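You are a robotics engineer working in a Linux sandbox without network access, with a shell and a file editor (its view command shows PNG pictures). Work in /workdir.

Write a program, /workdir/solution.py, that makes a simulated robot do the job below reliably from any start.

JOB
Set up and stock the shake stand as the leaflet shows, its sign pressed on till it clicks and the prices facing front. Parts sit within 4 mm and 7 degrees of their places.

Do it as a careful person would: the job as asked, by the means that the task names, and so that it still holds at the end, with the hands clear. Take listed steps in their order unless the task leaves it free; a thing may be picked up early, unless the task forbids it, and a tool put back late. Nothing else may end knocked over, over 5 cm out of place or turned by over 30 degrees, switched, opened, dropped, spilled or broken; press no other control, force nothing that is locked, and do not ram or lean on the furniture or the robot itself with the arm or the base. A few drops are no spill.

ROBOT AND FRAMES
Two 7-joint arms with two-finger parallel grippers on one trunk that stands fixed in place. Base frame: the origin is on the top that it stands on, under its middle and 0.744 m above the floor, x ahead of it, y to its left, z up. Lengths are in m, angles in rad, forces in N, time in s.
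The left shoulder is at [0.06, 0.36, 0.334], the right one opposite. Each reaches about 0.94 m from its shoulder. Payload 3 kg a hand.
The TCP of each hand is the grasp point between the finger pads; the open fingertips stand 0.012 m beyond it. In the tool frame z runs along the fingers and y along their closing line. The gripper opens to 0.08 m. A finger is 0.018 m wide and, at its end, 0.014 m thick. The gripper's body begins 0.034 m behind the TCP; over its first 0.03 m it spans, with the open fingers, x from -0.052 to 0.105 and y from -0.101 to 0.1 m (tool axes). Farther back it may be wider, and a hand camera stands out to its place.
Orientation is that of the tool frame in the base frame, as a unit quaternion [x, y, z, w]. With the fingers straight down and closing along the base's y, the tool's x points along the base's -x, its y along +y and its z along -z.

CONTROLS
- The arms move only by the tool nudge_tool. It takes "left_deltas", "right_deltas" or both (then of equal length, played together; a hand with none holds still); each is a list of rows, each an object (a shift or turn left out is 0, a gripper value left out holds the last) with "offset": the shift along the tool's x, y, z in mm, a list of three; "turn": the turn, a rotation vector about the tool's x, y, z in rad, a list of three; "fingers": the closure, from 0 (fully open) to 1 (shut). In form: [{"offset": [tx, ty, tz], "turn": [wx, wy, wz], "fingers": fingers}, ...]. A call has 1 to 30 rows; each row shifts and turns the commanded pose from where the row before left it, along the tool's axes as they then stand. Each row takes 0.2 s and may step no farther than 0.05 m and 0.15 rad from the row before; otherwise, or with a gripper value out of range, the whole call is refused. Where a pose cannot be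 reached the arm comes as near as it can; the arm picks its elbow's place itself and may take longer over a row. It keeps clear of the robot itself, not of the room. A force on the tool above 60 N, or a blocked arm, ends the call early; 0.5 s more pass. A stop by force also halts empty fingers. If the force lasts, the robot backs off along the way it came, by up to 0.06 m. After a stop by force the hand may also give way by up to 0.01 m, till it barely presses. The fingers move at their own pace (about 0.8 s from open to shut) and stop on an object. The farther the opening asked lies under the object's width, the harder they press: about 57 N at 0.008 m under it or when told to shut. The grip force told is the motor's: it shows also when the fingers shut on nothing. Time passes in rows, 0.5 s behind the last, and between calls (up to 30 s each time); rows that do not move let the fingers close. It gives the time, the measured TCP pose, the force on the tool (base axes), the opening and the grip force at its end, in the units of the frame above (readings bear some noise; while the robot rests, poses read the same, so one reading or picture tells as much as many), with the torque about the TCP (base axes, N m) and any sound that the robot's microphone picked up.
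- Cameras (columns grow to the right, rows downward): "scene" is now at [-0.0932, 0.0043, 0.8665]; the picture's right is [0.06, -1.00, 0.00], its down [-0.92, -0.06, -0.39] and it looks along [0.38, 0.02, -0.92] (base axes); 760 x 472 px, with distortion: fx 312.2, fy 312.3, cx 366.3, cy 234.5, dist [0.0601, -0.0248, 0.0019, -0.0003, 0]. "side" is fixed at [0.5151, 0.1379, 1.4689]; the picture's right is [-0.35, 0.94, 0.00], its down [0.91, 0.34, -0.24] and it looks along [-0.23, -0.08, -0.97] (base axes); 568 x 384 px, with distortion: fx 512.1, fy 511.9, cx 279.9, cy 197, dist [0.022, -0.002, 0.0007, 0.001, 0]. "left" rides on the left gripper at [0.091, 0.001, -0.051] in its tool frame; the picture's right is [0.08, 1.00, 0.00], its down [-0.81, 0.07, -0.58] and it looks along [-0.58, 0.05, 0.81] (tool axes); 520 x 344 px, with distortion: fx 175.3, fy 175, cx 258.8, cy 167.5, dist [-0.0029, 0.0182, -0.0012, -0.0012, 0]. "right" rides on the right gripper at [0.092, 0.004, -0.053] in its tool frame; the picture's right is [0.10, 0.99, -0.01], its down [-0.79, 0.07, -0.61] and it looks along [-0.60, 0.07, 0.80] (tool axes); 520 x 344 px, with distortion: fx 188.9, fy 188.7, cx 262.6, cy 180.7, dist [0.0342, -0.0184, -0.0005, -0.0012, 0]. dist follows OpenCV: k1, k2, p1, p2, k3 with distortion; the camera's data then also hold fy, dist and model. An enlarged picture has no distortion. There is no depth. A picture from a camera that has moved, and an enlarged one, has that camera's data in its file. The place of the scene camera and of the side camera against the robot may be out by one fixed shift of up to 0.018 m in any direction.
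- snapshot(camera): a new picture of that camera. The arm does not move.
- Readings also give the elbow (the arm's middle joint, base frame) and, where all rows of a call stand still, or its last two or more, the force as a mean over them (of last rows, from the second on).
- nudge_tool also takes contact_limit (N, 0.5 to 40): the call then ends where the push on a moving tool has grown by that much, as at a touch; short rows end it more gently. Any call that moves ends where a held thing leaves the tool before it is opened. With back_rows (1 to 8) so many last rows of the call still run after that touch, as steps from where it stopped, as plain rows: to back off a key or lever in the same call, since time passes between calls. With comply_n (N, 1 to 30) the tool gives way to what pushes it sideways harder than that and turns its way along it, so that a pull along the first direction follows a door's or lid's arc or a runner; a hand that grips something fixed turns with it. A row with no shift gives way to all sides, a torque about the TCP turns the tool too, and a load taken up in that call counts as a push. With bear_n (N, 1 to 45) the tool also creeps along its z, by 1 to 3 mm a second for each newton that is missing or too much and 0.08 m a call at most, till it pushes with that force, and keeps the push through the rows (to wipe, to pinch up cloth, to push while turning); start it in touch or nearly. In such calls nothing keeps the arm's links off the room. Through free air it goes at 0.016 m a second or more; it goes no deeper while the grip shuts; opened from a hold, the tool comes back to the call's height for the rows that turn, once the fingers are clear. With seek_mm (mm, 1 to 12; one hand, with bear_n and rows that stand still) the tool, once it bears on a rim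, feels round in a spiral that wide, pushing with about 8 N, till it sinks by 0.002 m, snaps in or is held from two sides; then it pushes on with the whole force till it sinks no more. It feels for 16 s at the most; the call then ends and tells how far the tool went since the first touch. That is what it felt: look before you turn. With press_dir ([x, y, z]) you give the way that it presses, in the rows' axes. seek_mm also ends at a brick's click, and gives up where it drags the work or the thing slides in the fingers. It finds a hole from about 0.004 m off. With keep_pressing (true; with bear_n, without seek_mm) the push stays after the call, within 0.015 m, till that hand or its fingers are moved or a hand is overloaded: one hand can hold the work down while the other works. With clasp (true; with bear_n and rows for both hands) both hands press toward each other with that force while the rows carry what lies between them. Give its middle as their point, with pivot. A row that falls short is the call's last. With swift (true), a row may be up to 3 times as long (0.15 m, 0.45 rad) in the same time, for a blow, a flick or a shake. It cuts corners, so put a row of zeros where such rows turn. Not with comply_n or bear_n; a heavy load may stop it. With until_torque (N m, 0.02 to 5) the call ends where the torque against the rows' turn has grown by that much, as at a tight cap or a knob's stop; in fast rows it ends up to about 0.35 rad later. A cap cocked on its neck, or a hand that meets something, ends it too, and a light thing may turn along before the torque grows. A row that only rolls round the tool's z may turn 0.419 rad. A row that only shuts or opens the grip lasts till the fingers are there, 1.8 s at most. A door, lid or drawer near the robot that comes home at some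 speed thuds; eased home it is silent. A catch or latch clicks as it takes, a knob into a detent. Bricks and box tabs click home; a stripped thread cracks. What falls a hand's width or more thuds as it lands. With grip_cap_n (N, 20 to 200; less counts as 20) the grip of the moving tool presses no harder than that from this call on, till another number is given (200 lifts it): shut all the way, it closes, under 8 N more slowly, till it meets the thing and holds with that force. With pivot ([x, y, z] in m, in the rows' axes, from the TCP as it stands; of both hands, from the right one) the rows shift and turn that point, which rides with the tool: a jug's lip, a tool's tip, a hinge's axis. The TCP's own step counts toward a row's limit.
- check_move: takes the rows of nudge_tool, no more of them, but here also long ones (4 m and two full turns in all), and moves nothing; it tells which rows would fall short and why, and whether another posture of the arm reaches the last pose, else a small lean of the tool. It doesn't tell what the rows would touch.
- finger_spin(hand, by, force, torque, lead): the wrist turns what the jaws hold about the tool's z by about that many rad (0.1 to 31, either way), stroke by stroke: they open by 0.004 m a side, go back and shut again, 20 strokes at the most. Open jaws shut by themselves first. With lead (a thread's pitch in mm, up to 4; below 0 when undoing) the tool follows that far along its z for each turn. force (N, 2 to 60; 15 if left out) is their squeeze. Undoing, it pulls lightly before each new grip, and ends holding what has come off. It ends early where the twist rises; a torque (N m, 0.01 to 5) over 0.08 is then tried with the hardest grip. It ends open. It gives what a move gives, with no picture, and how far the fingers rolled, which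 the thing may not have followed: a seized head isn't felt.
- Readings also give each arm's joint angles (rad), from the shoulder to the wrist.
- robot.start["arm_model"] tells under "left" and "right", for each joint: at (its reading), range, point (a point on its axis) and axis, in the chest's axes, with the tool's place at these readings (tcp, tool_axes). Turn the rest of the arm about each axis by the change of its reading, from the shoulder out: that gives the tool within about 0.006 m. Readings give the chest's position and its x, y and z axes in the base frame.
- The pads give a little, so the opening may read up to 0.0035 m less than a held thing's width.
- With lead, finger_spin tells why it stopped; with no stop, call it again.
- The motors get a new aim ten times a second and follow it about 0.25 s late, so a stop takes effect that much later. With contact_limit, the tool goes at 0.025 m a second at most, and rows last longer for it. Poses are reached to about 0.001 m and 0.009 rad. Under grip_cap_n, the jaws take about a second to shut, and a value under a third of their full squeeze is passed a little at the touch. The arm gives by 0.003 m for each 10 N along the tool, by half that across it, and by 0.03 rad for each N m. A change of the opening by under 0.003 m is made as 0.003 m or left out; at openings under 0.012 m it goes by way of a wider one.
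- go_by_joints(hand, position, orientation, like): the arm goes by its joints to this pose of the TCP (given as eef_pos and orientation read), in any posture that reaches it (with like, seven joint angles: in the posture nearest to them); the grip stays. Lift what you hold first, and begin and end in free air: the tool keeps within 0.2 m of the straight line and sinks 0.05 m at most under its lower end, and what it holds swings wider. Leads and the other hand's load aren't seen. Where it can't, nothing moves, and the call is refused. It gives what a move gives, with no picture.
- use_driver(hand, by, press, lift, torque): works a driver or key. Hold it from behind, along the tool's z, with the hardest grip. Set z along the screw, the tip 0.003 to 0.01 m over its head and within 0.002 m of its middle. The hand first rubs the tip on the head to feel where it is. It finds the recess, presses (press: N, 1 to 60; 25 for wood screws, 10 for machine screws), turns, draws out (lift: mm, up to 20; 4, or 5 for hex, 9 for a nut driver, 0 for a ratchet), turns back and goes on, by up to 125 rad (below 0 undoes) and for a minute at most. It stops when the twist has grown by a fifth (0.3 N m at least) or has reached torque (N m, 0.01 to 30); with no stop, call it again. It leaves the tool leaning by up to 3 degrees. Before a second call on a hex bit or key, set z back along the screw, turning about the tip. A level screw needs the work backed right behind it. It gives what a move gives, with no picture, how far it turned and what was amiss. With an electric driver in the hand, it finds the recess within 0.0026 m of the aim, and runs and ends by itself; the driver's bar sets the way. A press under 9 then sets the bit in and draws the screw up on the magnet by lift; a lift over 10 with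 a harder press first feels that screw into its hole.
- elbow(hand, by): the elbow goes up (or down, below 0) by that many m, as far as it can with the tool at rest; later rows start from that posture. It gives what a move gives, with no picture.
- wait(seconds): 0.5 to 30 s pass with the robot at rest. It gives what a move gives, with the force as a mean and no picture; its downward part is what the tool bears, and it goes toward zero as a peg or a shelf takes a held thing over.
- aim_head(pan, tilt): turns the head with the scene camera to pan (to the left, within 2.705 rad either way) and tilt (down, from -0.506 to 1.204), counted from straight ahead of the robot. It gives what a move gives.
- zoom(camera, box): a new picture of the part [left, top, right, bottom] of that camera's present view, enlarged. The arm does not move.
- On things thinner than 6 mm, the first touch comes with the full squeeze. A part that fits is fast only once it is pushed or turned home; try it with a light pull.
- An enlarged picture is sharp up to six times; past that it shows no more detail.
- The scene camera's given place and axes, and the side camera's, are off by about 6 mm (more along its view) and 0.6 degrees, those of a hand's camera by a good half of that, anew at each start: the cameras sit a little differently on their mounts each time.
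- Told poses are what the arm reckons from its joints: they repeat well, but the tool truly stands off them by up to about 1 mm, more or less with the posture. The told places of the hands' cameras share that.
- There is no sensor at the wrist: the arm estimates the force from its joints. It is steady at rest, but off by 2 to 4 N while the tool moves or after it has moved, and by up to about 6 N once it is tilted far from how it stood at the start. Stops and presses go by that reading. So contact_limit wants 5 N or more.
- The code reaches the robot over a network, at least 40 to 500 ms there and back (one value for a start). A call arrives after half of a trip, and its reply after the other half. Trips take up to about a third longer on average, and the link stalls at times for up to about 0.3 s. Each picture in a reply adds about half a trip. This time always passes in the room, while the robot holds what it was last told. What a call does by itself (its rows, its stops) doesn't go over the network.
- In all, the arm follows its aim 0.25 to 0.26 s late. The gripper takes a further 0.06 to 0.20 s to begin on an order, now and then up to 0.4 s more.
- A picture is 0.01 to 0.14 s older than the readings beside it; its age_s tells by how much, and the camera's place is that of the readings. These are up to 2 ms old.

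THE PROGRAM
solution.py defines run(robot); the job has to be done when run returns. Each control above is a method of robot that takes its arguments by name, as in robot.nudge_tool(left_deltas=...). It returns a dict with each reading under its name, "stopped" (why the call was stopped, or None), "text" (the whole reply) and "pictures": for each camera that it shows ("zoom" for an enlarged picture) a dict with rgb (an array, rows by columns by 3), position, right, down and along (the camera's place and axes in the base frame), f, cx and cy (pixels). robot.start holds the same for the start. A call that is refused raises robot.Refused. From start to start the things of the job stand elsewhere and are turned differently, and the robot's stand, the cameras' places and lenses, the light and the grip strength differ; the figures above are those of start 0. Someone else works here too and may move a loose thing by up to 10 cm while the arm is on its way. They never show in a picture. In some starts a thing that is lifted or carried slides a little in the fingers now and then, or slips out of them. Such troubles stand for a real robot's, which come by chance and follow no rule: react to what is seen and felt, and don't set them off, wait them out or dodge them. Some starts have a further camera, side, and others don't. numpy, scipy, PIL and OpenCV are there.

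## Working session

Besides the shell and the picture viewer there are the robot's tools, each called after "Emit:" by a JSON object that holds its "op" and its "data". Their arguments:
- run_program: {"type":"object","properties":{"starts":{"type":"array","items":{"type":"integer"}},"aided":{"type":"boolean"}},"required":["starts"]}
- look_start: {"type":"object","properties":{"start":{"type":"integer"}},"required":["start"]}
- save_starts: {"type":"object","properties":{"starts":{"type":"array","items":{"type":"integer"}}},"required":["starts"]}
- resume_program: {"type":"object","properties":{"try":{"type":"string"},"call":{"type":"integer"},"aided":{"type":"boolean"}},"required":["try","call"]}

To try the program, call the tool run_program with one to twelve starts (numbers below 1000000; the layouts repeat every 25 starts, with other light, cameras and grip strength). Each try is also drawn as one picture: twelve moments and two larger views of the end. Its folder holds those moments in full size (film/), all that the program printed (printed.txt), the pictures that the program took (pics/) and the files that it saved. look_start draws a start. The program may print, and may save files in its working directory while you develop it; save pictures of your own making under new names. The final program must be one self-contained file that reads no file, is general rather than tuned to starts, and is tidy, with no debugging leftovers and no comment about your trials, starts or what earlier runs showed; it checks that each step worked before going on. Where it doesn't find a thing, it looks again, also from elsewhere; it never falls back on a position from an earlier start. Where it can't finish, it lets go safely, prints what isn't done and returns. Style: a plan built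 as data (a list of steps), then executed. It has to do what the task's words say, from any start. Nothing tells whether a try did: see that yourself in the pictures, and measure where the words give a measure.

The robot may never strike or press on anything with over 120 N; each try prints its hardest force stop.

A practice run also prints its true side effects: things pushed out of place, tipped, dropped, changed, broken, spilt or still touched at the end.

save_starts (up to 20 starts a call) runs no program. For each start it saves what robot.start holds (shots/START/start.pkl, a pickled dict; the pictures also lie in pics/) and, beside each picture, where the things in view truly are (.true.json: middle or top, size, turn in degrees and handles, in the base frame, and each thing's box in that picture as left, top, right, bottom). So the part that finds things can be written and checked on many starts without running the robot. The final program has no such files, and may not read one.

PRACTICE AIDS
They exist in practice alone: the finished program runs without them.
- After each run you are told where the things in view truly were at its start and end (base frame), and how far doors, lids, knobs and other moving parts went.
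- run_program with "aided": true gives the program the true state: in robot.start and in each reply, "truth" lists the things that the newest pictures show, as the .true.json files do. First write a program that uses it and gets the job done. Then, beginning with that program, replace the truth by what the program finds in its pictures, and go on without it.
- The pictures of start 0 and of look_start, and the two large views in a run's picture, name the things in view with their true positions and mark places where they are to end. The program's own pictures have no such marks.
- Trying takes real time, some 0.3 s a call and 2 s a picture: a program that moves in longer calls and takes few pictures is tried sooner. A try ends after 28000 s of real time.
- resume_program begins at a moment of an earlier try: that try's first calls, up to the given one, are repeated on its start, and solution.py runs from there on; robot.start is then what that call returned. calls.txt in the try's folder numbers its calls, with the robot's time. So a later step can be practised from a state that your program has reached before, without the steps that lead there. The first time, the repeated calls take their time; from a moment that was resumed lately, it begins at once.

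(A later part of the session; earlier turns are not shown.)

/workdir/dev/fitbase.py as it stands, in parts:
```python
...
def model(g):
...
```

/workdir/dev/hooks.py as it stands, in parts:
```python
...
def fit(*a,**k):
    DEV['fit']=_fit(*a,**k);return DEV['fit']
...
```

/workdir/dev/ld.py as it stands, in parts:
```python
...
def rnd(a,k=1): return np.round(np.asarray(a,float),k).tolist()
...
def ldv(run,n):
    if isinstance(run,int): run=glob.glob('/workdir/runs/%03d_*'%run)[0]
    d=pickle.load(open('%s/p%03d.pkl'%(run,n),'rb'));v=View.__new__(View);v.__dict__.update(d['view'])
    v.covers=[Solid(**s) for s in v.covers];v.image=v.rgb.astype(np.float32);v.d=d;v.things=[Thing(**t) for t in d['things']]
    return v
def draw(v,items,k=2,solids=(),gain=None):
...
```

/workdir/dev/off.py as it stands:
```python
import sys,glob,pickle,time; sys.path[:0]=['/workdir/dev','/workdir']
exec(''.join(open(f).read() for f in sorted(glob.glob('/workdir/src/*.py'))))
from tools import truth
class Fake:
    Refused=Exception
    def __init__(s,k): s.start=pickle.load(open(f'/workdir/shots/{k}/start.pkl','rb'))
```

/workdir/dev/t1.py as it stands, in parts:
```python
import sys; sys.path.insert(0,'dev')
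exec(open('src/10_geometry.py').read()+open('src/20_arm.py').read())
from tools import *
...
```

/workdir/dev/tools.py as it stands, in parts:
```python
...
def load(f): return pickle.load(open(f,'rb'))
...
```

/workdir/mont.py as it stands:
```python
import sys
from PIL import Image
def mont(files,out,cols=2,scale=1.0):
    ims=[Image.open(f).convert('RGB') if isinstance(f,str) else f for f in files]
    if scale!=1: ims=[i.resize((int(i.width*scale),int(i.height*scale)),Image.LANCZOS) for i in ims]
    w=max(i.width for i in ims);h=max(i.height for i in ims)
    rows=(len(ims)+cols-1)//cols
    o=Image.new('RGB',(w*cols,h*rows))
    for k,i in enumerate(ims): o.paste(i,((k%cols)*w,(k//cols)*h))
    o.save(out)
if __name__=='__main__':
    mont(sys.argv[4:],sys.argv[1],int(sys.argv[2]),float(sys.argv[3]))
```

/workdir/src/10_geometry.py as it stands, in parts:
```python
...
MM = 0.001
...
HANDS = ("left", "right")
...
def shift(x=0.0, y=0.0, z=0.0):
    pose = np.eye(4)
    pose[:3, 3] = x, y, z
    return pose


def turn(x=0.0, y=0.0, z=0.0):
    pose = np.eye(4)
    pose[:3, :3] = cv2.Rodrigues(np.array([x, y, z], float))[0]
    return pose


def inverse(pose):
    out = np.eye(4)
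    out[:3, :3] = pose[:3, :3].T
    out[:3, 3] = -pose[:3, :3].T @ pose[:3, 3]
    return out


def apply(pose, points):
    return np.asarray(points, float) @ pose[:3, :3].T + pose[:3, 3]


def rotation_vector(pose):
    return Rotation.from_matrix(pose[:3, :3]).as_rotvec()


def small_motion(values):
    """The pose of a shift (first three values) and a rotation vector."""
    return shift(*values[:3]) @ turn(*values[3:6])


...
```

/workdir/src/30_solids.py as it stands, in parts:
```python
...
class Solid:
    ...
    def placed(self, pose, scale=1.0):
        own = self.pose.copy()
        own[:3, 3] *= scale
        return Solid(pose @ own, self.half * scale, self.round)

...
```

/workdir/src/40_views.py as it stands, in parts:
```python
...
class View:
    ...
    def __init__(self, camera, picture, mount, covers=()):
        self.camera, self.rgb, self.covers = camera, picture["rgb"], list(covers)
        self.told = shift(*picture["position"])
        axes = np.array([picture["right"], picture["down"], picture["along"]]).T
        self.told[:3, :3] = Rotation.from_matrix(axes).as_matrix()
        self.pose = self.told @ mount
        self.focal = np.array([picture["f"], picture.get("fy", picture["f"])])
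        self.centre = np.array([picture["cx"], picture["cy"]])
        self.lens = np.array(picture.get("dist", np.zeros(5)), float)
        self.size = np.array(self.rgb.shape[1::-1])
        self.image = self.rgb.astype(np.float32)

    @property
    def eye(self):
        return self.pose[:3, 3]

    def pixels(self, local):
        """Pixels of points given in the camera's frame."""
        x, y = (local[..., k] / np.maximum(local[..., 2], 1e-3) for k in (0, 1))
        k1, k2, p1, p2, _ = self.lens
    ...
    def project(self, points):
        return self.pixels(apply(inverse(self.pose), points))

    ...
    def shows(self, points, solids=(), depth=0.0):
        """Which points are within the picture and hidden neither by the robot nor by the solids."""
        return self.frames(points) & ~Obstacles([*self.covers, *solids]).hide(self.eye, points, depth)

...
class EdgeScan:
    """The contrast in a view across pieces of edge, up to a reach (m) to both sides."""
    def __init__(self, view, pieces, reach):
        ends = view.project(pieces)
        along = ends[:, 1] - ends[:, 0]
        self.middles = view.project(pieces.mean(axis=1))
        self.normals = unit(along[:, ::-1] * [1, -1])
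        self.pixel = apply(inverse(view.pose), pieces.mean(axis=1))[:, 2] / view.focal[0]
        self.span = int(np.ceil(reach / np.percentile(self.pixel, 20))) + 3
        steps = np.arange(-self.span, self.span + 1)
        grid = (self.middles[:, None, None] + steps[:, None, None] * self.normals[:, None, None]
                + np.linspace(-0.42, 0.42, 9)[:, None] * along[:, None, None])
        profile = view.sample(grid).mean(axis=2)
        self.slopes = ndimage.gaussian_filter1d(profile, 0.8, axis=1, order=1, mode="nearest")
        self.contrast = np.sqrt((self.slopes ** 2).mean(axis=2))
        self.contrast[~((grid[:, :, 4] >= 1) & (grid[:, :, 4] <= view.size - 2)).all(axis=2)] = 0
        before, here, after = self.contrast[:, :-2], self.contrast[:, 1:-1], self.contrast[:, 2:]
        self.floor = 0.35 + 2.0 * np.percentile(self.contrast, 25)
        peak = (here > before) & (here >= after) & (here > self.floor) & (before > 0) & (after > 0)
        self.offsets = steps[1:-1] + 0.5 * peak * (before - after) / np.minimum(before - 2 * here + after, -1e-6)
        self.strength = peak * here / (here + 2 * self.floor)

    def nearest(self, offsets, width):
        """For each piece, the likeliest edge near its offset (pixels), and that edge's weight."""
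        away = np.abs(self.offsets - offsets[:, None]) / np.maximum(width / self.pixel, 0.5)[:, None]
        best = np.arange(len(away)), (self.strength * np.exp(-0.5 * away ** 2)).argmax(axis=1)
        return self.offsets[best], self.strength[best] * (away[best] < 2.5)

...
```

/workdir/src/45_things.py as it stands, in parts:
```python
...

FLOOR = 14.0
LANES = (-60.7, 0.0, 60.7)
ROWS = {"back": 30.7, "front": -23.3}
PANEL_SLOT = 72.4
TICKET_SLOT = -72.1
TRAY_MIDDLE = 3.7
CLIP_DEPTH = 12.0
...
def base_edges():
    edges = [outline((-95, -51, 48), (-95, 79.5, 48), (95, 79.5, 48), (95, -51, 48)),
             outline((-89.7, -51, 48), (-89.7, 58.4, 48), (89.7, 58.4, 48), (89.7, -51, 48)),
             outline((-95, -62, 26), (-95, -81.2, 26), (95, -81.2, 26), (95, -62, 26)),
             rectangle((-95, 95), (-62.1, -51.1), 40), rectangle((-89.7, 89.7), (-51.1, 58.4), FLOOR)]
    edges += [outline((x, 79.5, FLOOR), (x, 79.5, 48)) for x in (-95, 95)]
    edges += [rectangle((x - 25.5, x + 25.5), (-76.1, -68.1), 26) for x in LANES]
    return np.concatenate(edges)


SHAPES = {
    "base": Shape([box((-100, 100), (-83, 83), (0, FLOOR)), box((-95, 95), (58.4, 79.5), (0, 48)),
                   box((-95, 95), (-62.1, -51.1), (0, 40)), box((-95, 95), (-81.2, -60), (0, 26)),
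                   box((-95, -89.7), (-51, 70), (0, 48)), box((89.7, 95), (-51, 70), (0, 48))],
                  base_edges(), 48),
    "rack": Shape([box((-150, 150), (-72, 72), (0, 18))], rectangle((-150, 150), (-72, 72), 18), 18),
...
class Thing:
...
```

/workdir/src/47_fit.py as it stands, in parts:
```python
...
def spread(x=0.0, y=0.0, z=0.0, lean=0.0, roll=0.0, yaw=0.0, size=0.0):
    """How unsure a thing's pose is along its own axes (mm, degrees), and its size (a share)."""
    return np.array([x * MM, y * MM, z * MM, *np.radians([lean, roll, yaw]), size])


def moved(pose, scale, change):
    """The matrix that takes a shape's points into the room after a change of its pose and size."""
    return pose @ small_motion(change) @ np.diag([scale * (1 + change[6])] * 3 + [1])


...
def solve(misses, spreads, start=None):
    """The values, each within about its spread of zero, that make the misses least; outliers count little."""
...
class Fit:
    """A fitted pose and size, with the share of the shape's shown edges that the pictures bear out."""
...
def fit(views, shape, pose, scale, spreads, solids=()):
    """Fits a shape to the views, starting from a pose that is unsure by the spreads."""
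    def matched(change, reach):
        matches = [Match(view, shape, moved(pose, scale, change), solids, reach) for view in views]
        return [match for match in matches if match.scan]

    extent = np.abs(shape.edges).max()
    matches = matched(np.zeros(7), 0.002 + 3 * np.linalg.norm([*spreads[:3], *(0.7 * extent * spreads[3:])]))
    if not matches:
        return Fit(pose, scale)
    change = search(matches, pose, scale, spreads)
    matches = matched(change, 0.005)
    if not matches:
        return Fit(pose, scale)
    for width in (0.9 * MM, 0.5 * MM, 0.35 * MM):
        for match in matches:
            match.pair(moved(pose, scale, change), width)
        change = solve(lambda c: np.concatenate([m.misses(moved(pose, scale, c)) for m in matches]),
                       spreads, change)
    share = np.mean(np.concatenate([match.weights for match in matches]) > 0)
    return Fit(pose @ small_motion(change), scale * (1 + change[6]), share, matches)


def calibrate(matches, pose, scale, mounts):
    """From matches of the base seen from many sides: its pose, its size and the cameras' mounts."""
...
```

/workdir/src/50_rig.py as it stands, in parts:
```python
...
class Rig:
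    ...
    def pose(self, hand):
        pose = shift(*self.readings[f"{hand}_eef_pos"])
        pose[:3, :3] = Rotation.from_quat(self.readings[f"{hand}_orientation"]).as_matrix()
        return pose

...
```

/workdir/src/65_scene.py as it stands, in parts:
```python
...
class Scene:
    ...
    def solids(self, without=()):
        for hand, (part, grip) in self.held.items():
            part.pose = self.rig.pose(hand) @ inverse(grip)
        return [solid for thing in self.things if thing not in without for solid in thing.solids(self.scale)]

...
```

View /workdir/v/a.png

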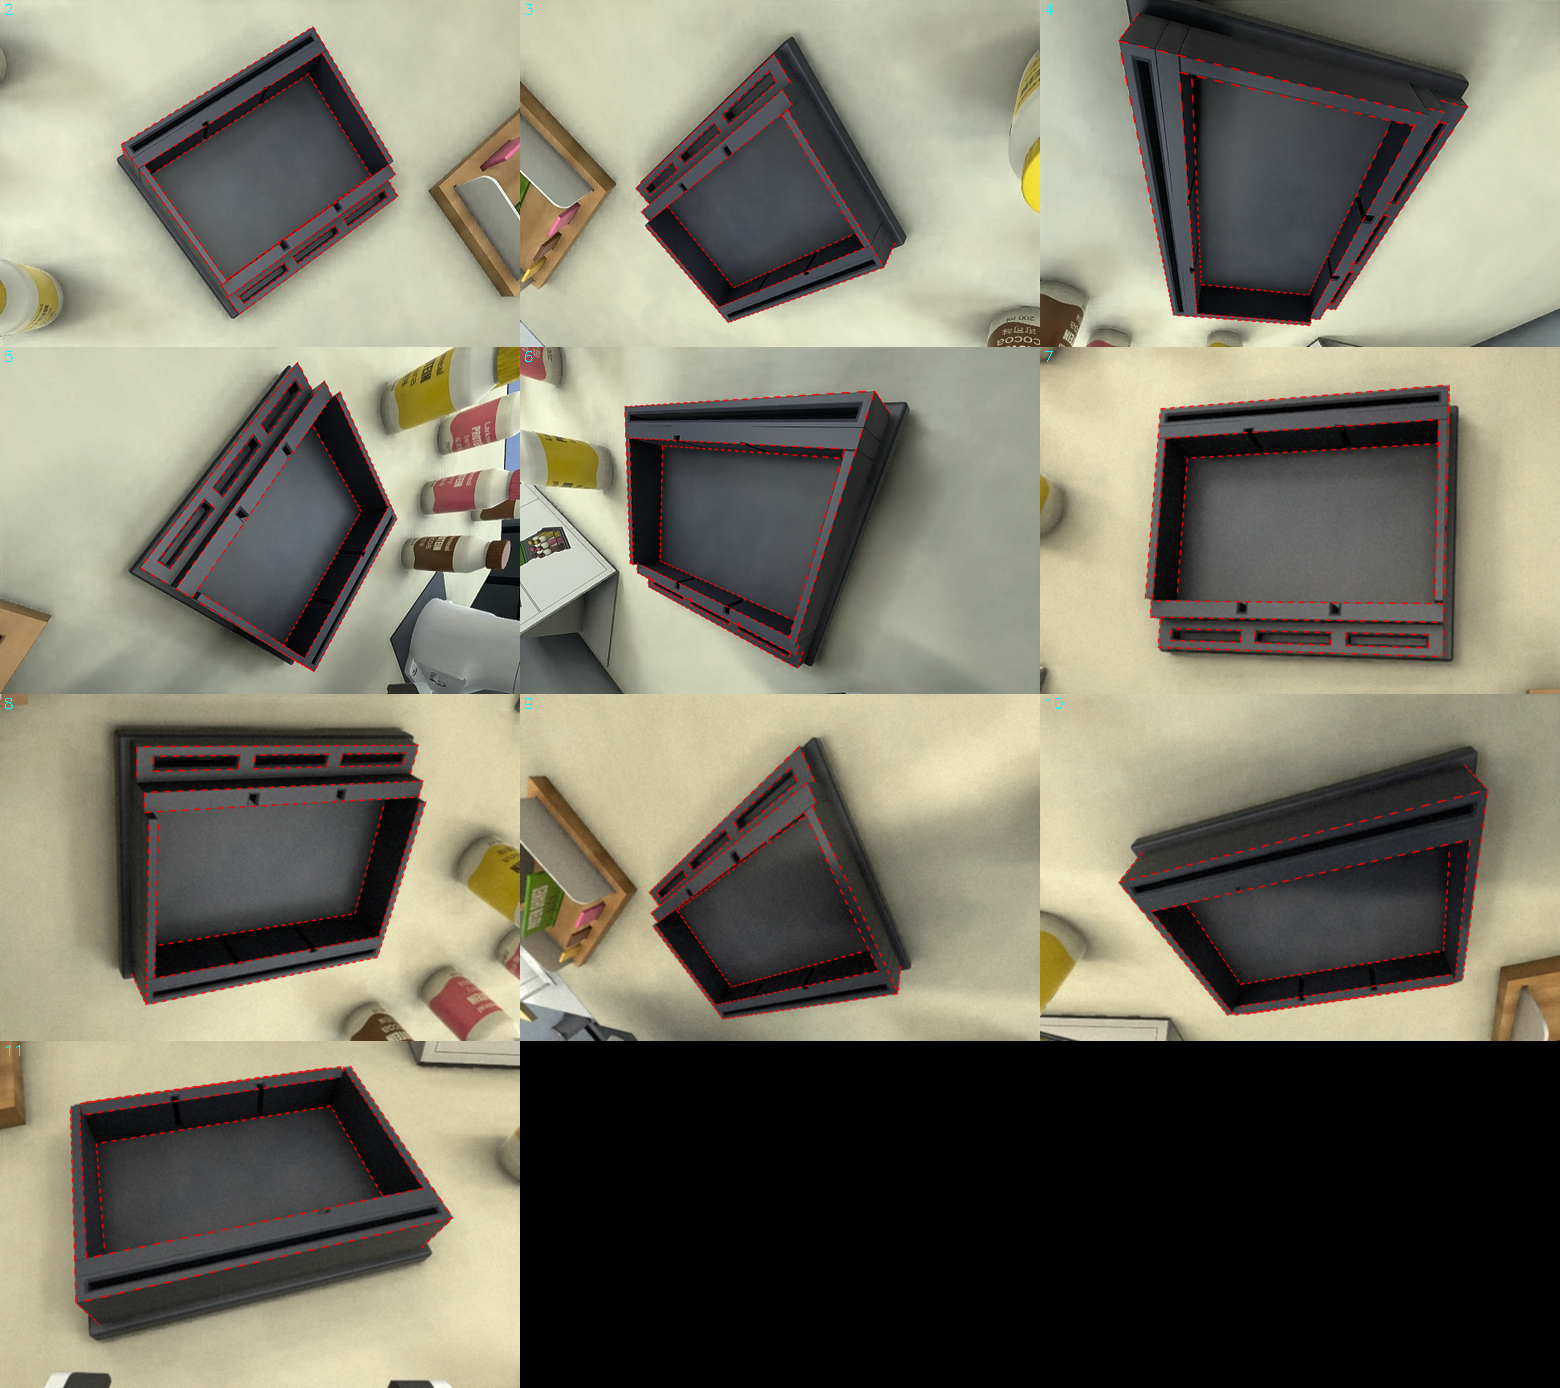

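```bash
cd /workdir && cat dev/fitbase.py | head -60; cat > dev/t8.py <<'E'
exec(open('dev/ld.py').read())
V=[ldv(16,n) for n in range(2,12)];sh=SHAPES['base'];P0=shift(0.3921,-0.178,-0.002)@turn(z=np.radians(105.6));M=[]
for v in V:
    f=Fit(P0,0.924)
    for sp in(spread(4,4,4,yaw=1),spread(2,2,3,0.6,0.6,1),spread(2,2,3,0.6,0.6,1)): f=fit([v],sh,f.pose,f.scale,sp)
    m=f.matches[0];M.append(m)
    idx=np.clip(np.rint(m.found).astype(int)+m.scan.span,0,2*m.scan.span)
    m.sign=np.sign(m.scan.slopes[np.arange(len(idx)),idx].sum(1))
def go(name,fs=0,bias=0,sag=0.15,rot=0,size=0.08,pp=0,bmm=0):
    def misses(x):
        out=[]
        for i,m in enumerate(M):
            c=x[7+10*(m.view.camera=='left'):][:10];s=x[28+6*i:][:6]
            cam=shift(*s[:3])@m.view.told@small_motion(c)@turn(*s[3:])
            loc=apply(inverse(cam)@moved(P0,0.924,x),m.points);loc[:,:2]=loc[:,:2]*(1+c[6])+c[8:10]*loc[:,2:]
            off=((m.view.pixels(loc)-m.scan.middles)*m.scan.normals).sum(1)+(c[7]+x[27]/m.scan.pixel)*m.sign
            out.append((off-m.found)*m.weights/np.maximum(0.3*MM/m.scan.pixel,0.5))
        return np.concatenate(out)
    sp=np.concatenate([spread(20,20,15,0,0,5,size),*[[*spread(3,3,5,.4,.4,.4)[:6],fs,bias,pp,pp]]*2,[bmm],*[[sag*MM]*3+[rot*MM]*3]*len(M)])
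    x=solve(misses,sp,solve(lambda v:misses(v)/8,sp));x=solve(misses,sp,x);r=misses(x)
    print(name,'cost %.1f prior %.1f'%(np.log1p(r**2).sum(),((x[sp>0]/sp[sp>0])**2).sum()),'s %.4f'%(0.924*(1+x[6])),'base',rnd(x[[0,1,2,5]]*1000),'R',rnd(x[7:17]*1000),'L',rnd(x[17:28]*1000))
    return x
go('plain');go('f',fs=0.03);go('bias',bias=1);go('biasmm',bmm=0.001);go('f+bias',fs=0.03,bias=1);go('f+bias+pp',fs=0.03,bias=1,pp=0.02);x=go('sag',sag=0.5,rot=1,bias=1);print(rnd(x[28:].reshape(-1,6)*1000));go('sag f',sag=0.5,rot=1,bias=1,fs=0.03);x=go('true s',sag=0.5,rot=1,bias=1,size=0);print(rnd(x[28:].reshape(-1,6)*1000))
E
python3 dev/t8.py
```

```text
import sys,glob; sys.path.insert(0,'dev')
exec(''.join(open(f).read() for f in sorted(glob.glob('src/*.py'))))
from tools import load,Image
from mont import mont
G=dict(xo=95,xi=90,yb=79.5,ybi=58.3,ys=-51,yf=-62.2,yr=-81,zt=48,zf=40,zr=26,zp=14,tw=25.5,tp=61,t0=-76,t1=-68.3,pw=90.5,p0=70,p1=77,nx=30.6,nw=3.5,nf=-59.2,nb=62,s=0.925)
def model(g):
    globals().update({'_'+k:v for k,v in g.items()})
    def L(a,b,n): 
        st=np.linspace(a,b,n+1)*MM; return np.stack([st[:-1],st[1:]],1)
    E=[]
    for sx in(-1,1):
        E+=[L((sx*_xo,_ys,_zt),(sx*_xo,_yb,_zt),16),L((sx*_xi,_ys,_zt),(sx*_xi,_ybi,_zt),14),L((sx*_xo,_yf,_zf),(sx*_xo,_ys,_zf),2),L((sx*_xo,_yr,_zr),(sx*_xo,_yf,_zr),3),L((sx*_xi,_ys,_zp),(sx*_xi,_ybi,_zp),8),L((sx*_pw,_p0,_zt),(sx*_pw,_p1,_zt),1),L((sx*_xo,_yb,15),(sx*_xo,_yb,_zt),4)]
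        for w in(-1,1): E+=[L((sx*_nx+w*_nw,_nf,_zf),(sx*_nx+w*_nw,_ys,_zf),1),L((sx*_nx+w*_nw,_nb,_zt),(sx*_nx+w*_nw,_ybi,_zt),1)]
        E+=[L((sx*_nx-_nw,_nf,_zf),(sx*_nx+_nw,_nf,_zf),1),L((sx*_nx-_nw,_nb,_zt),(sx*_nx+_nw,_nb,_zt),1)]
    for x,y,z in[(_xo,_yb,_zt),(_xi,_ybi,_zt),(_xi,_ys,_zf),(_xo,_yf,_zf),(_xo,_yr,_zr),(_pw,_p0,_zt),(_pw,_p1,_zt),(_xi,_ybi,_zp),(_xi,_ys,_zp)]: E.append(L((-x,y,z),(x,y,z),20))
    for k in(-1,0,1):
        for y in(_t0,_t1):E.append(L((k*_tp-_tw,y,_zr),(k*_tp+_tw,y,_zr),6))
        for w in(-1,1):E.append(L((k*_tp+w*_tw,_t0,_zr),(k*_tp+w*_tw,_t1,_zr),1))
    S=[box((-100,100),(-83,83),(0,_zp)),box((-_xo,_xo),(_ybi,_yb),(0,_zt)),box((-_xo,_xo),(_yf,_ys),(0,_zf)),box((-_xo,_xo),(_yr,_yf+2),(0,_zr)),box((_xi,_xo),(_ys,_yb),(0,_zt)),box((-_xo,-_xi),(_ys,_yb),(0,_zt))]
    return np.concatenate(E)*_s,S
if sys.argv[1]=='5':
    files=sorted(glob.glob('runs/007_start5/base*.pkl'));T0=shift(0.392,-0.178,-0.002)@turn(z=np.radians(106))
else:
    files=sorted(glob.glob('runs/004_start0/base?_[0-9].pkl'));T0=shift(0.211,0.008,-0.004)@turn(z=np.radians(61));G['s']=0.945
pics=[load(f) for f in files];views=[View('x',p,np.eye(4)) for p in pics]
keys=[k for k in G if k not in('xo','zt','yb')];nv=len(views)
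def unpack(x):
    g=dict(G)
    for k,v in zip(keys,x[10:]): g[k]+=v*(1 if k=='s' else 1000)
    E,S=model(g);T=T0@shift(*x[6:9])@turn(z=x[9])
    for i,v in enumerate(views): v.pose=shift(*x[10+len(keys)+3*i:][:3])@v.told@small_motion(x[:6])
    return g,apply(T,E),[s.placed(T,g['s']) for s in S]
x=np.zeros(10+len(keys)+3*nv)
for it,w in enumerate([4,3,3,2,2,1.5,1,1,0.7,0.7,0.5,0.4,0.3]):
    g,E,S=unpack(x);obs=[]
    for v in views:
        vis=np.flatnonzero(v.shows(E.mean(1),S,0.0005));sc=EdgeScan(v,E[vis],0.008);o,wt=sc.nearest(w*MM)
        obs.append((vis,sc.middles+o[:,None]*sc.normals,sc.normals,wt))
    def res(x):
        g,E,S=unpack(x);M=E.mean(1)
        return np.concatenate([((v.project(M[vis])-p)*n).sum(1)*wt for v,(vis,p,n,wt) in zip(views,obs)]+[x[:3]/0.003,x[3:6]/0.005,x[10:10+len(keys)]/(0.003 if it>3 else 0.0001),x[10+len(keys):]/0.001])
    s=least_squares(res,x,loss='cauchy',f_scale=max(0.3,w*0.7),x_scale=0.001,max_nfev=6);x=s.x
g,E,S=unpack(x)
print(np.median(np.abs(s.fun[s.fun!=0])),(x[:10]*1000).round(1),{k:round(float(v),3 if k=='s' else 1) for k,v in g.items()});print((x[10+len(keys):]*1000).round(2).reshape(-1,3).T)
ims=[]
for v,(vis,p,n,wt) in list(zip(views,obs))[:6]:
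    im=cv2.resize(np.clip(v.image*2,0,255).astype(np.uint8),None,fx=1.5,fy=1.5)
    for q in v.project(E.mean(1)[vis]): cv2.circle(im,tuple(np.int32(((q+.5)*1.5-.5)*16)),16,(255,0,0),-1,cv2.LINE_AA,4)
    ims.append(Image.fromarray(im))
mont(ims[:6],'v/a.png',2)
import pickle;pickle.dump(([v.pose for v in views],files,T0@shift(*x[6:9])@turn(z=x[9]),g),open('v/fit%s.pkl'%sys.argv[1],'wb'))
plain cost 611.9 prior 116.7 s 0.9133 base [-0.2, -0.4, 0.3, -0.5] R [2.7, -3.1, 2.9, -7.9, -0.7, 6.5, 0.0, 0.0, 0.0, 0.0] L [-3.0, 2.4, -2.1, 2.2, -0.1, 2.1, 0.0, 0.0, 0.0, 0.0, 0.0]
f cost 614.0 prior 91.8 s 0.9127 base [-0.3, -0.3, 0.3, -0.9] R [2.6, -3.4, 3.7, -8.8, -0.6, 6.8, -3.4, 0.0, 0.0, 0.0] L [-3.0, 2.5, -2.7, 2.7, -0.3, 2.4, 3.9, 0.0, 0.0, 0.0, 0.0]
bias cost 598.8 prior 119.6 s 0.9131 base [-0.2, -0.4, 0.3, -0.6] R [2.7, -3.1, 2.9, -7.9, -0.7, 6.6, 0.0, 67.0, 0.0, 0.0] L [-3.0, 2.4, -2.0, 2.2, -0.1, 2.1, 0.0, -29.2, 0.0, 0.0, 0.0]
biasmm cost 605.2 prior 117.7 s 0.9132 base [-0.2, -0.4, 0.3, -0.7] R [2.6, -3.1, 2.9, -7.9, -0.7, 6.6, 0.0, 0.0, 0.0, 0.0] L [-3.0, 2.4, -2.1, 2.2, -0.2, 2.2, 0.0, 0.0, 0.0, 0.0, 0.0]
f+bias cost 598.5 prior 91.9 s 0.9127 base [-0.3, -0.3, 0.3, -1.0] R [2.6, -3.4, 3.8, -8.9, -0.6, 7.0, -4.1, 83.2, 0.0, 0.0] L [-3.0, 2.5, -2.7, 2.7, -0.3, 2.5, 3.9, -34.7, 0.0, 0.0, 0.0]
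f+bias+pp cost 592.6 prior 86.2 s 0.9130 base [-0.3, -0.3, 0.3, -0.9] R [2.6, -3.4, 3.9, -7.0, -1.5, 6.9, -4.1, 82.0, -1.0, -2.3] L [-3.0, 2.5, -2.9, -1.0, -0.5, 2.3, 3.1, -24.7, -0.3, 4.0, 0.0]
sag cost 538.4 prior 29.4 s 0.9130 base [0.0, -0.5, 0.3, -0.7] R [2.6, -3.1, 2.9, -7.9, -0.5, 6.6, 0.0, 76.4, 0.0, 0.0] L [-3.0, 2.3, -1.9, 1.9, -0.5, 2.4, 0.0, -33.4, 0.0, 0.0, 0.0]
[[0.2, 0.1, 0.3, -0.5, 0.6, 0.0], [0.3, 0.1, 0.5, 0.2, -0.2, -0.9], [0.6, 0.0, -0.2, 0.7, 0.3, 0.6], [0.3, -0.3, 0.0, -0.7, -0.5, -0.5], [0.4, -0.3, -0.1, 0.2, -0.2, 0.9], [-0.6, 0.1, -0.9, -0.0, 1.1, -0.4], [-0.4, 0.6, -0.0, 0.9, -0.2, -0.6], [-0.0, -0.1, 0.3, -0.4, -1.0, -0.5], [-0.2, -0.0, -0.1, -0.0, 0.4, 0.7], [-0.4, -0.1, 0.2, -0.3, -0.2, 0.8]]
sag f cost 536.7 prior 29.5 s 0.9144 base [0.0, -0.5, 0.2, -0.8] R [2.6, -3.0, 2.8, -8.3, -0.5, 6.7, -1.7, 80.2, 0.0, 0.0] L [-3.0, 2.3, -2.0, 1.7, -0.4, 2.5, -1.5, -30.7, 0.0, 0.0, 0.0]
true s cost 541.2 prior 54.2 s 0.9240 base [0.2, -0.3, -0.0, -0.9] R [2.7, -2.2, -0.2, -7.9, -0.7, 6.7, 0.0, 73.2, 0.0, 0.0] L [-3.0, 2.9, -5.1, 1.9, -0.4, 2.5, 0.0, -35.0, 0.0, 0.0, 0.0]
[[0.2, -0.2, 1.2, -0.2, 0.6, 0.1], [0.5, -0.4, 1.2, -0.1, -0.3, -0.8], [0.6, -0.3, -0.6, 0.8, 0.2, 0.5], [-0.2, -0.6, -0.5, -0.9, -0.5, -0.5], [0.4, -0.6, -0.6, 0.3, -0.0, 0.9], [-0.6, 0.5, 0.0, 0.3, 1.1, -0.4], [-0.2, 1.3, 0.6, 0.6, -0.3, -0.7], [-0.4, 0.3, -0.3, -0.5, -1.0, -0.5], [-0.1, 0.0, -0.6, 0.1, 0.5, 0.8], [-0.2, -0.0, -0.4, -0.5, -0.3, 0.8]]
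```

```bash
cd /workdir && cat > dev/t9.py <<'E'
exec(open('dev/ld.py').read())
src=open('dev/fitbase.py').read();exec(src[src.index('def model'):src.index("if sys.argv")])
G=dict(xo=94,xi=88.6,yb=78.6,ybi=57.7,ys=-50.5,yf=-61.4,yr=-80.2,zt=48,zf=40,zr=26,zp=14,tw=25.2,tp=60,t0=-75.2,t1=-67.3,pw=90.1,p0=68,p1=75.1,nx=30,nw=3.5,nf=-58.5,nb=62,s=0.924)
V=[ldv(16,n) for n in range(2,12)];P0=shift(0.3921,-0.178,-0.002)@turn(z=np.radians(105.6))
keys=[k for k in G if k not in('zt','yb','s','nb')];nk=len(keys)
x=np.zeros(16+nk+60);x[:16]=np.array([0,-.5,.3,-.7, 2.6, -3.1, 2.9, -7.9, -0.5, 6.6,-3.0, 2.3, -1.9, 1.9, -0.5, 2.4])*MM
sp=np.array([10,10,10,10,*[3,3,5,7,7,7]*2,*[2]*nk,*[.4,.4,.4,.8,.8,.8]*10])*MM
def unpack(x):
    g=dict(G)
    for k,v in zip(keys,x[16:]): g[k]+=v*1000
    E,S=model(g);T=P0@shift(*x[:3])@turn(z=x[3])
    for i,v in enumerate(V): s=x[16+nk+6*i:][:6];v.pose=shift(*s[:3])@v.told@small_motion(x[4+6*(v.camera=='left'):])@turn(*s[3:])
    return g,apply(T,E),[s.placed(T,g['s']) for s in S]
for w in(1,0.7,0.5,0.4,0.3):
    g,E,S=unpack(x);obs=[]
    for v in V:
        vis=np.flatnonzero(v.shows(E.mean(1),S,0.0005));sc=EdgeScan(v,E[vis],0.005);o,wt=sc.nearest(np.zeros(len(vis)),w*MM)
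        obs.append((vis,sc.middles+o[:,None]*sc.normals,sc.normals,wt))
    def res(x):
        g,E,S=unpack(x);M=E.mean(1)
        return np.concatenate([((v.project(M[vis])-p)*n).sum(1)*wt/0.35 for v,(vis,p,n,wt) in zip(V,obs)])
    x=solve(res,sp,x)
    print(rnd(x[:16]*1000),{k:round(float(v),1) for k,v in unpack(x)[0].items()})
E
python3 dev/t9.py
```

```text
[0.0, -0.5, -0.1, -1.0, 2.6, -3.1, 2.8, -8.3, -0.4, 7.0, -3.1, 2.3, -2.2, 1.6, -0.2, 2.7] {'xo': 93.9, 'xi': 88.7, 'yb': 78.6, 'ybi': 57.7, 'ys': -50.5, 'yf': -61.3, 'yr': -80.5, 'zt': 48.0, 'zf': 40.1, 'zr': 26.0, 'zp': 14.5, 'tw': 25.1, 'tp': 60.0, 't0': -75.3, 't1': -67.3, 'pw': 89.7, 'p0': 69.0, 'p1': 74.6, 'nx': 30.0, 'nw': 3.2, 'nf': -58.1, 'nb': 62.0, 's': 0.9}
[-0.0, -0.5, -0.1, -0.6, 2.6, -3.1, 2.8, -8.4, -0.3, 6.5, -3.0, 2.2, -2.1, 1.5, -0.3, 2.3] {'xo': 93.8, 'xi': 88.7, 'yb': 78.6, 'ybi': 57.7, 'ys': -50.4, 'yf': -61.2, 'yr': -80.3, 'zt': 48.0, 'zf': 40.1, 'zr': 26.0, 'zp': 14.6, 'tw': 25.1, 'tp': 60.0, 't0': -75.2, 't1': -67.2, 'pw': 89.5, 'p0': 69.0, 'p1': 74.6, 'nx': 30.0, 'nw': 3.2, 'nf': -57.9, 'nb': 62.0, 's': 0.9}
[0.0, -0.5, -0.1, -0.5, 2.7, -3.1, 2.8, -8.4, -0.5, 6.4, -3.0, 2.3, -2.2, 1.5, -0.4, 2.3] {'xo': 93.8, 'xi': 88.7, 'yb': 78.6, 'ybi': 57.7, 'ys': -50.5, 'yf': -61.3, 'yr': -80.4, 'zt': 48.0, 'zf': 40.1, 'zr': 26.0, 'zp': 14.6, 'tw': 25.1, 'tp': 60.0, 't0': -75.3, 't1': -67.2, 'pw': 89.6, 'p0': 69.0, 'p1': 74.6, 'nx': 30.0, 'nw': 3.2, 'nf': -57.9, 'nb': 62.0, 's': 0.9}
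[0.0, -0.5, -0.1, -0.6, 2.7, -3.1, 2.7, -8.3, -0.7, 6.4, -3.0, 2.3, -2.2, 1.5, -0.3, 2.3] {'xo': 93.8, 'xi': 88.7, 'yb': 78.6, 'ybi': 57.7, 'ys': -50.5, 'yf': -61.3, 'yr': -80.3, 'zt': 48.0, 'zf': 40.1, 'zr': 26.0, 'zp': 14.6, 'tw': 25.1, 'tp': 60.0, 't0': -75.3, 't1': -67.3, 'pw': 89.6, 'p0': 69.0, 'p1': 74.7, 'nx': 30.1, 'nw': 3.3, 'nf': -58.0, 'nb': 62.0, 's': 0.9}
[0.0, -0.5, -0.1, -0.6, 2.7, -3.1, 2.7, -8.3, -0.7, 6.4, -3.0, 2.3, -2.2, 1.5, -0.4, 2.3] {'xo': 93.9, 'xi': 88.7, 'yb': 78.6, 'ybi': 57.7, 'ys': -50.5, 'yf': -61.3, 'yr': -80.3, 'zt': 48.0, 'zf': 40.1, 'zr': 26.0, 'zp': 14.6, 'tw': 25.1, 'tp': 60.0, 't0': -75.3, 't1': -67.3, 'pw': 89.7, 'p0': 69.0, 'p1': 74.6, 'nx': 30.1, 'nw': 3.3, 'nf': -58.0, 'nb': 62.0, 's': 0.9}
```

```bash
cd /workdir && python3 - <<'E'
s=open('src/45_things.py').read()
for a,b in [('FLOOR = 14.0','FLOOR = 14.4'),('(-60.7, 0.0, 60.7)','(-60.0, 0.0, 60.0)'),('30.7, "front": -23.3','30.6, "front": -23.4'),('72.4','71.55'),('-72.1','-71.3'),('TRAY_MIDDLE = 3.7','TRAY_MIDDLE = 3.6'),('95,','93.9,'),('95)','93.9)'),('89.7','88.7'),('79.5','78.6'),('58.4','57.7'),('-51.1','-50.5'),('-51,','-50.5,'),('-62.1','-61.3'),('-62,','-61.3,'),('-81.2','-80.3'),('25.5','25.1'),('(-76.1, -68.1)','(-75.3, -67.3)')]:
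    assert a in s,a; s=s.replace(a,b)
open('src/45_things.py','w').write(s)
E
sed -i 's/30.35/30/g' dev/a2.py dev/layouts.py
cat >> dev/ld.py <<'E'
def recal(V,P0,s):
    M=[]
    for v in V:
        f=Fit(P0,s)
        for sp in(spread(7,7,yaw=3,size=0.05),spread(2,2,0,.4,.4,1,0.015)): f=fit([v],SHAPES['base'],f.pose,f.scale,sp)
        M+=f.matches
    return calibrate(M,P0,s,{h:np.eye(4) for h in HANDS})
E
cat > dev/t10.py <<'E'
exec(open('dev/ld.py').read())
P,s,mo=recal([ldv(16,n) for n in range(2,12)],shift(0.3921,-0.178,-0.002)@turn(z=np.radians(105.6)),0.93);print(s,P[:3,3]);pickle.dump((P,s,mo),open('v/cal16.pkl','wb'))
V=[ldv(16,n) for n in(12,13)];ims=[]
for v in V: v.pose=v.told@mo[v.camera]
R=shift(0.459,0.127,P[2,3])@turn(z=np.radians(-69.8))
for v in V: ims.append(draw(v,[(SHAPES['rack'],R,s)],2.5))
mont(ims,'v/a.png',1)
E
python3 dev/t10.py
```

```text
0.9231504890945869 [ 0.39252128 -0.17809471 -0.00214459]
```

View /workdir/v/a.png

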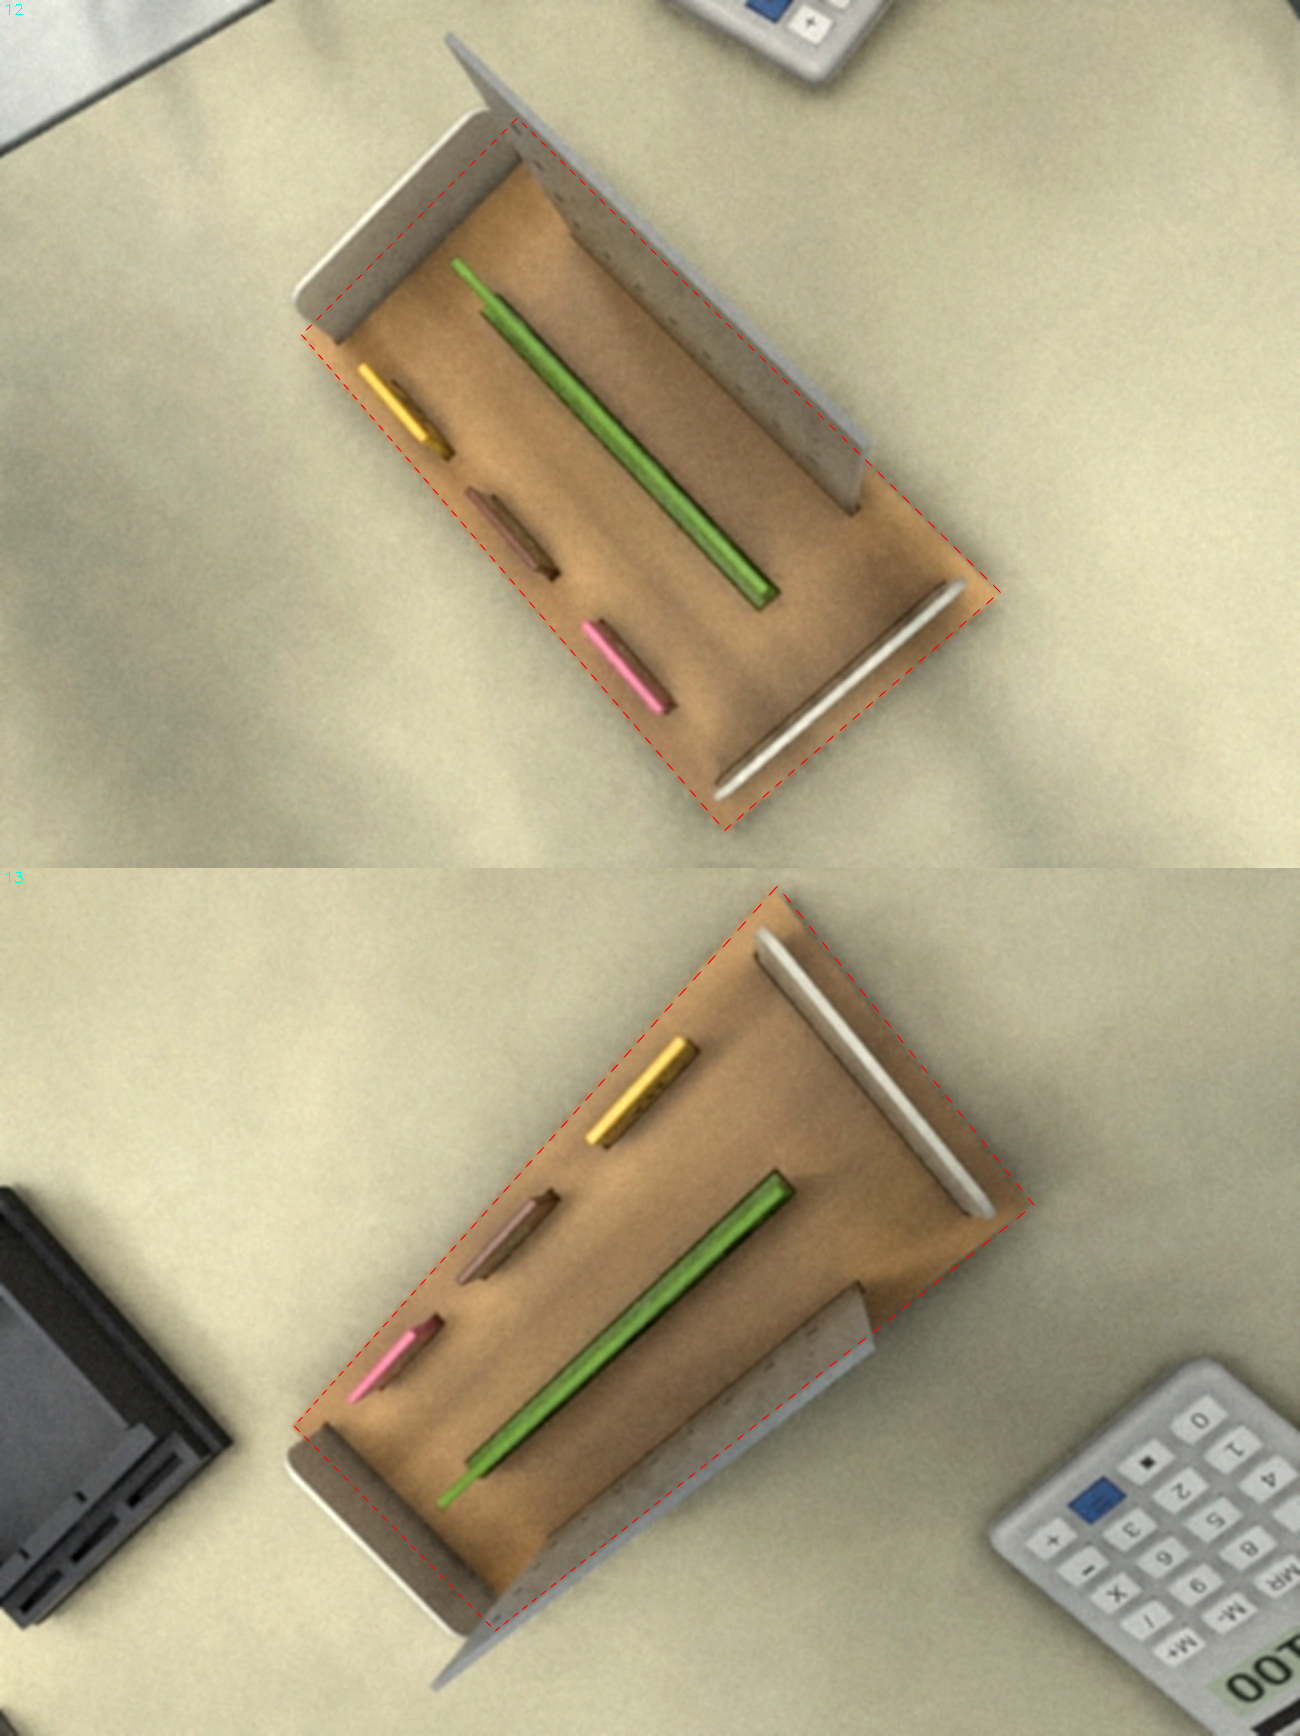

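```bash
cd /workdir && python3 - <<'E'
s=open('src/40_views.py').read()
s=s.replace('''        self.image = self.rgb.astype(np.float32)

''','''        self.image = self.rgb.astype(np.float32)

    @cached_property
    def grain(self):
        """The contrast that the picture shows where there is no edge."""
        slopes = ndimage.gaussian_filter(self.image, (2.5, 0.8, 0), order=(0, 1, 0))
        return 0.1 + np.percentile(np.sqrt((slopes ** 2).mean(axis=2)), 40)

''')
s=s.replace('''        self.floor = 0.35 + 2.0 * np.percentile(self.contrast, 25)
        peak = (here > before) & (here >= after) & (here > self.floor) & (before > 0) & (after > 0)
''','''        peak = (here > before) & (here >= after) & (here > 2.5 * view.grain) & (before > 0) & (after > 0)
''').replace("peak * here / (here + 2 * self.floor)","peak * here ** 2 / (here ** 2 + (5 * view.grain) ** 2)")
open('src/40_views.py','w').write(s)
s=open('src/10_geometry.py').read().replace("field\n","field\nfrom functools import cached_property\n");open('src/10_geometry.py','w').write(s)
s=open('src/47_fit.py').read().replace("np.mean(np.concatenate([match.weights for match in matches]) > 0)","np.mean(np.concatenate([match.weights for match in matches]) > 0.3)");open('src/47_fit.py','w').write(s)
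E
cat > dev/t11.py <<'E'
exec(open('dev/ld.py').read())
P,s,mo=pickle.load(open('v/cal16.pkl','rb'))
V={n:ldv(16,n) for n in range(2,17)}
for v in V.values(): v.pose=v.told@mo[v.camera]
print([round(v.grain,2) for v in V.values()])
def rep(name,f,P0): d=inverse(P0)@f.pose;print(name,'%.2f'%f.share,rnd(d[:3,3]*1000/s),rnd(np.degrees(rotation_vector(d))))
for n in(2,5,9,10,16):
    rep('base%d'%n,fit([V[n]],SHAPES['base'],P,s,spread(1,1,yaw=.4)),P);rep('  wrong',fit([V[n]],SHAPES['base'],P@shift(0.02,0.025),s,spread(1,1,yaw=.4)),P)
R=shift(0.459,0.127,P[2,3])@turn(z=np.radians(-69.8));W=[V[12],V[13]]
PL=[('panel',0,55,0),('sign',0,4.5,0),('divider',-135,0,90),('divider',135,0,90)]+[('ticket',x,-55,180) for x in(-75,0,75)]
st=lambda R:[Thing(k,R@shift(x*s*MM,y*s*MM,6*s*MM)@turn(z=np.radians(a))) for k,x,y,a in PL]
so=lambda T,o=None:[x for t in T if t is not o for x in t.solids(s)]
R1=R@shift(0.004,0.003)
f=fit(W,SHAPES['rack'],R1,s,spread(5,5,yaw=2),so(st(R1)));rep('rack',f,R);R=f.pose;T=st(R)+[Thing('rack',R)]
for t in T[:-1]:
    sp=spread(1,1,0.3,2.5,0,0.4);f=fit(W,t.shape,t.pose,s,sp,so(T,t));rep(t.kind,f,t.pose);rep('   wrong',fit(W,t.shape,t.pose@shift(0,0.02),s,sp,so(T,t)),t.pose);t.pose=f.pose
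mont([draw(V[n],[(t.shape,t.pose,s) for t in (T if n<15 else [x for x in V[n].things if x.kind in('base','panel')])],1.5,so(T)) for n in(12,14,15,16)],'v/a.png',2)
E
python3 dev/t11.py
```

```text
[np.float32(0.37), np.float32(0.38), np.float32(0.34), np.float32(0.4), np.float32(0.37), np.float32(0.39), np.float32(0.41), np.float32(0.42), np.float32(0.39), np.float32(0.4), np.float32(0.41), np.float32(0.45), np.float32(0.44), np.float32(0.45), np.float32(0.39)]
base2 0.99 [-0.2, 0.3, 0.0] [0.0, 0.0, 0.0]
  wrong 0.21 [22.3, 29.1, 0.0] [0.0, 0.0, 0.2]
base5 0.97 [0.4, 0.1, 0.0] [0.0, 0.0, 0.0]
  wrong 0.24 [18.5, 22.7, 0.0] [0.0, 0.0, 0.1]
base9 0.89 [-0.1, -0.2, 0.0] [0.0, 0.0, -0.0]
  wrong 0.10 [21.1, 28.5, 0.0] [0.0, 0.0, 0.1]
base10 0.93 [0.1, -0.4, 0.0] [0.0, 0.0, 0.1]
  wrong 0.17 [17.8, 26.0, 0.0] [0.0, 0.0, -0.1]
base16 0.81 [-0.0, -0.5, 0.0] [0.0, 0.0, 0.0]
  wrong 0.24 [23.8, 25.2, 0.0] [0.0, 0.0, -0.1]
rack 0.93 [0.9, -1.0, 0.0] [0.0, 0.0, 0.0]
panel 0.89 [-0.3, 0.1, 0.3] [3.2, -0.0, 0.0]
   wrong 0.55 [1.5, 21.4, -0.0] [12.3, -0.0, -0.0]
sign 0.93 [0.7, -1.8, 0.1] [-2.6, -0.0, 0.1]
   wrong 0.46 [3.6, 17.2, -0.1] [12.8, -0.0, 0.1]
divider 0.97 [0.3, 0.3, 0.4] [0.3, -0.0, -0.0]
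   wrong 0.38 [-1.6, 19.4, -0.0] [7.8, -0.0, -0.4]
divider 0.92 [0.5, -2.4, 1.0] [-2.6, -0.0, 0.1]
   wrong 0.35 [-0.3, 22.7, -0.0] [-7.1, -0.0, 0.3]
ticket 0.91 [-0.4, -0.0, 0.1] [0.3, 0.0, 0.0]
   wrong 0.52 [1.0, 21.2, -0.0] [10.2, 0.0, -0.3]
ticket 0.88 [-0.4, -1.1, 0.3] [-2.0, -0.0, -0.2]
   wrong 0.58 [0.7, 21.4, 0.0] [10.4, -0.0, -0.0]
ticket 0.81 [-0.0, -0.9, 0.2] [-0.9, 0.0, -0.0]
   wrong 0.65 [-0.7, 21.2, 0.0] [10.3, -0.0, -0.2]
```

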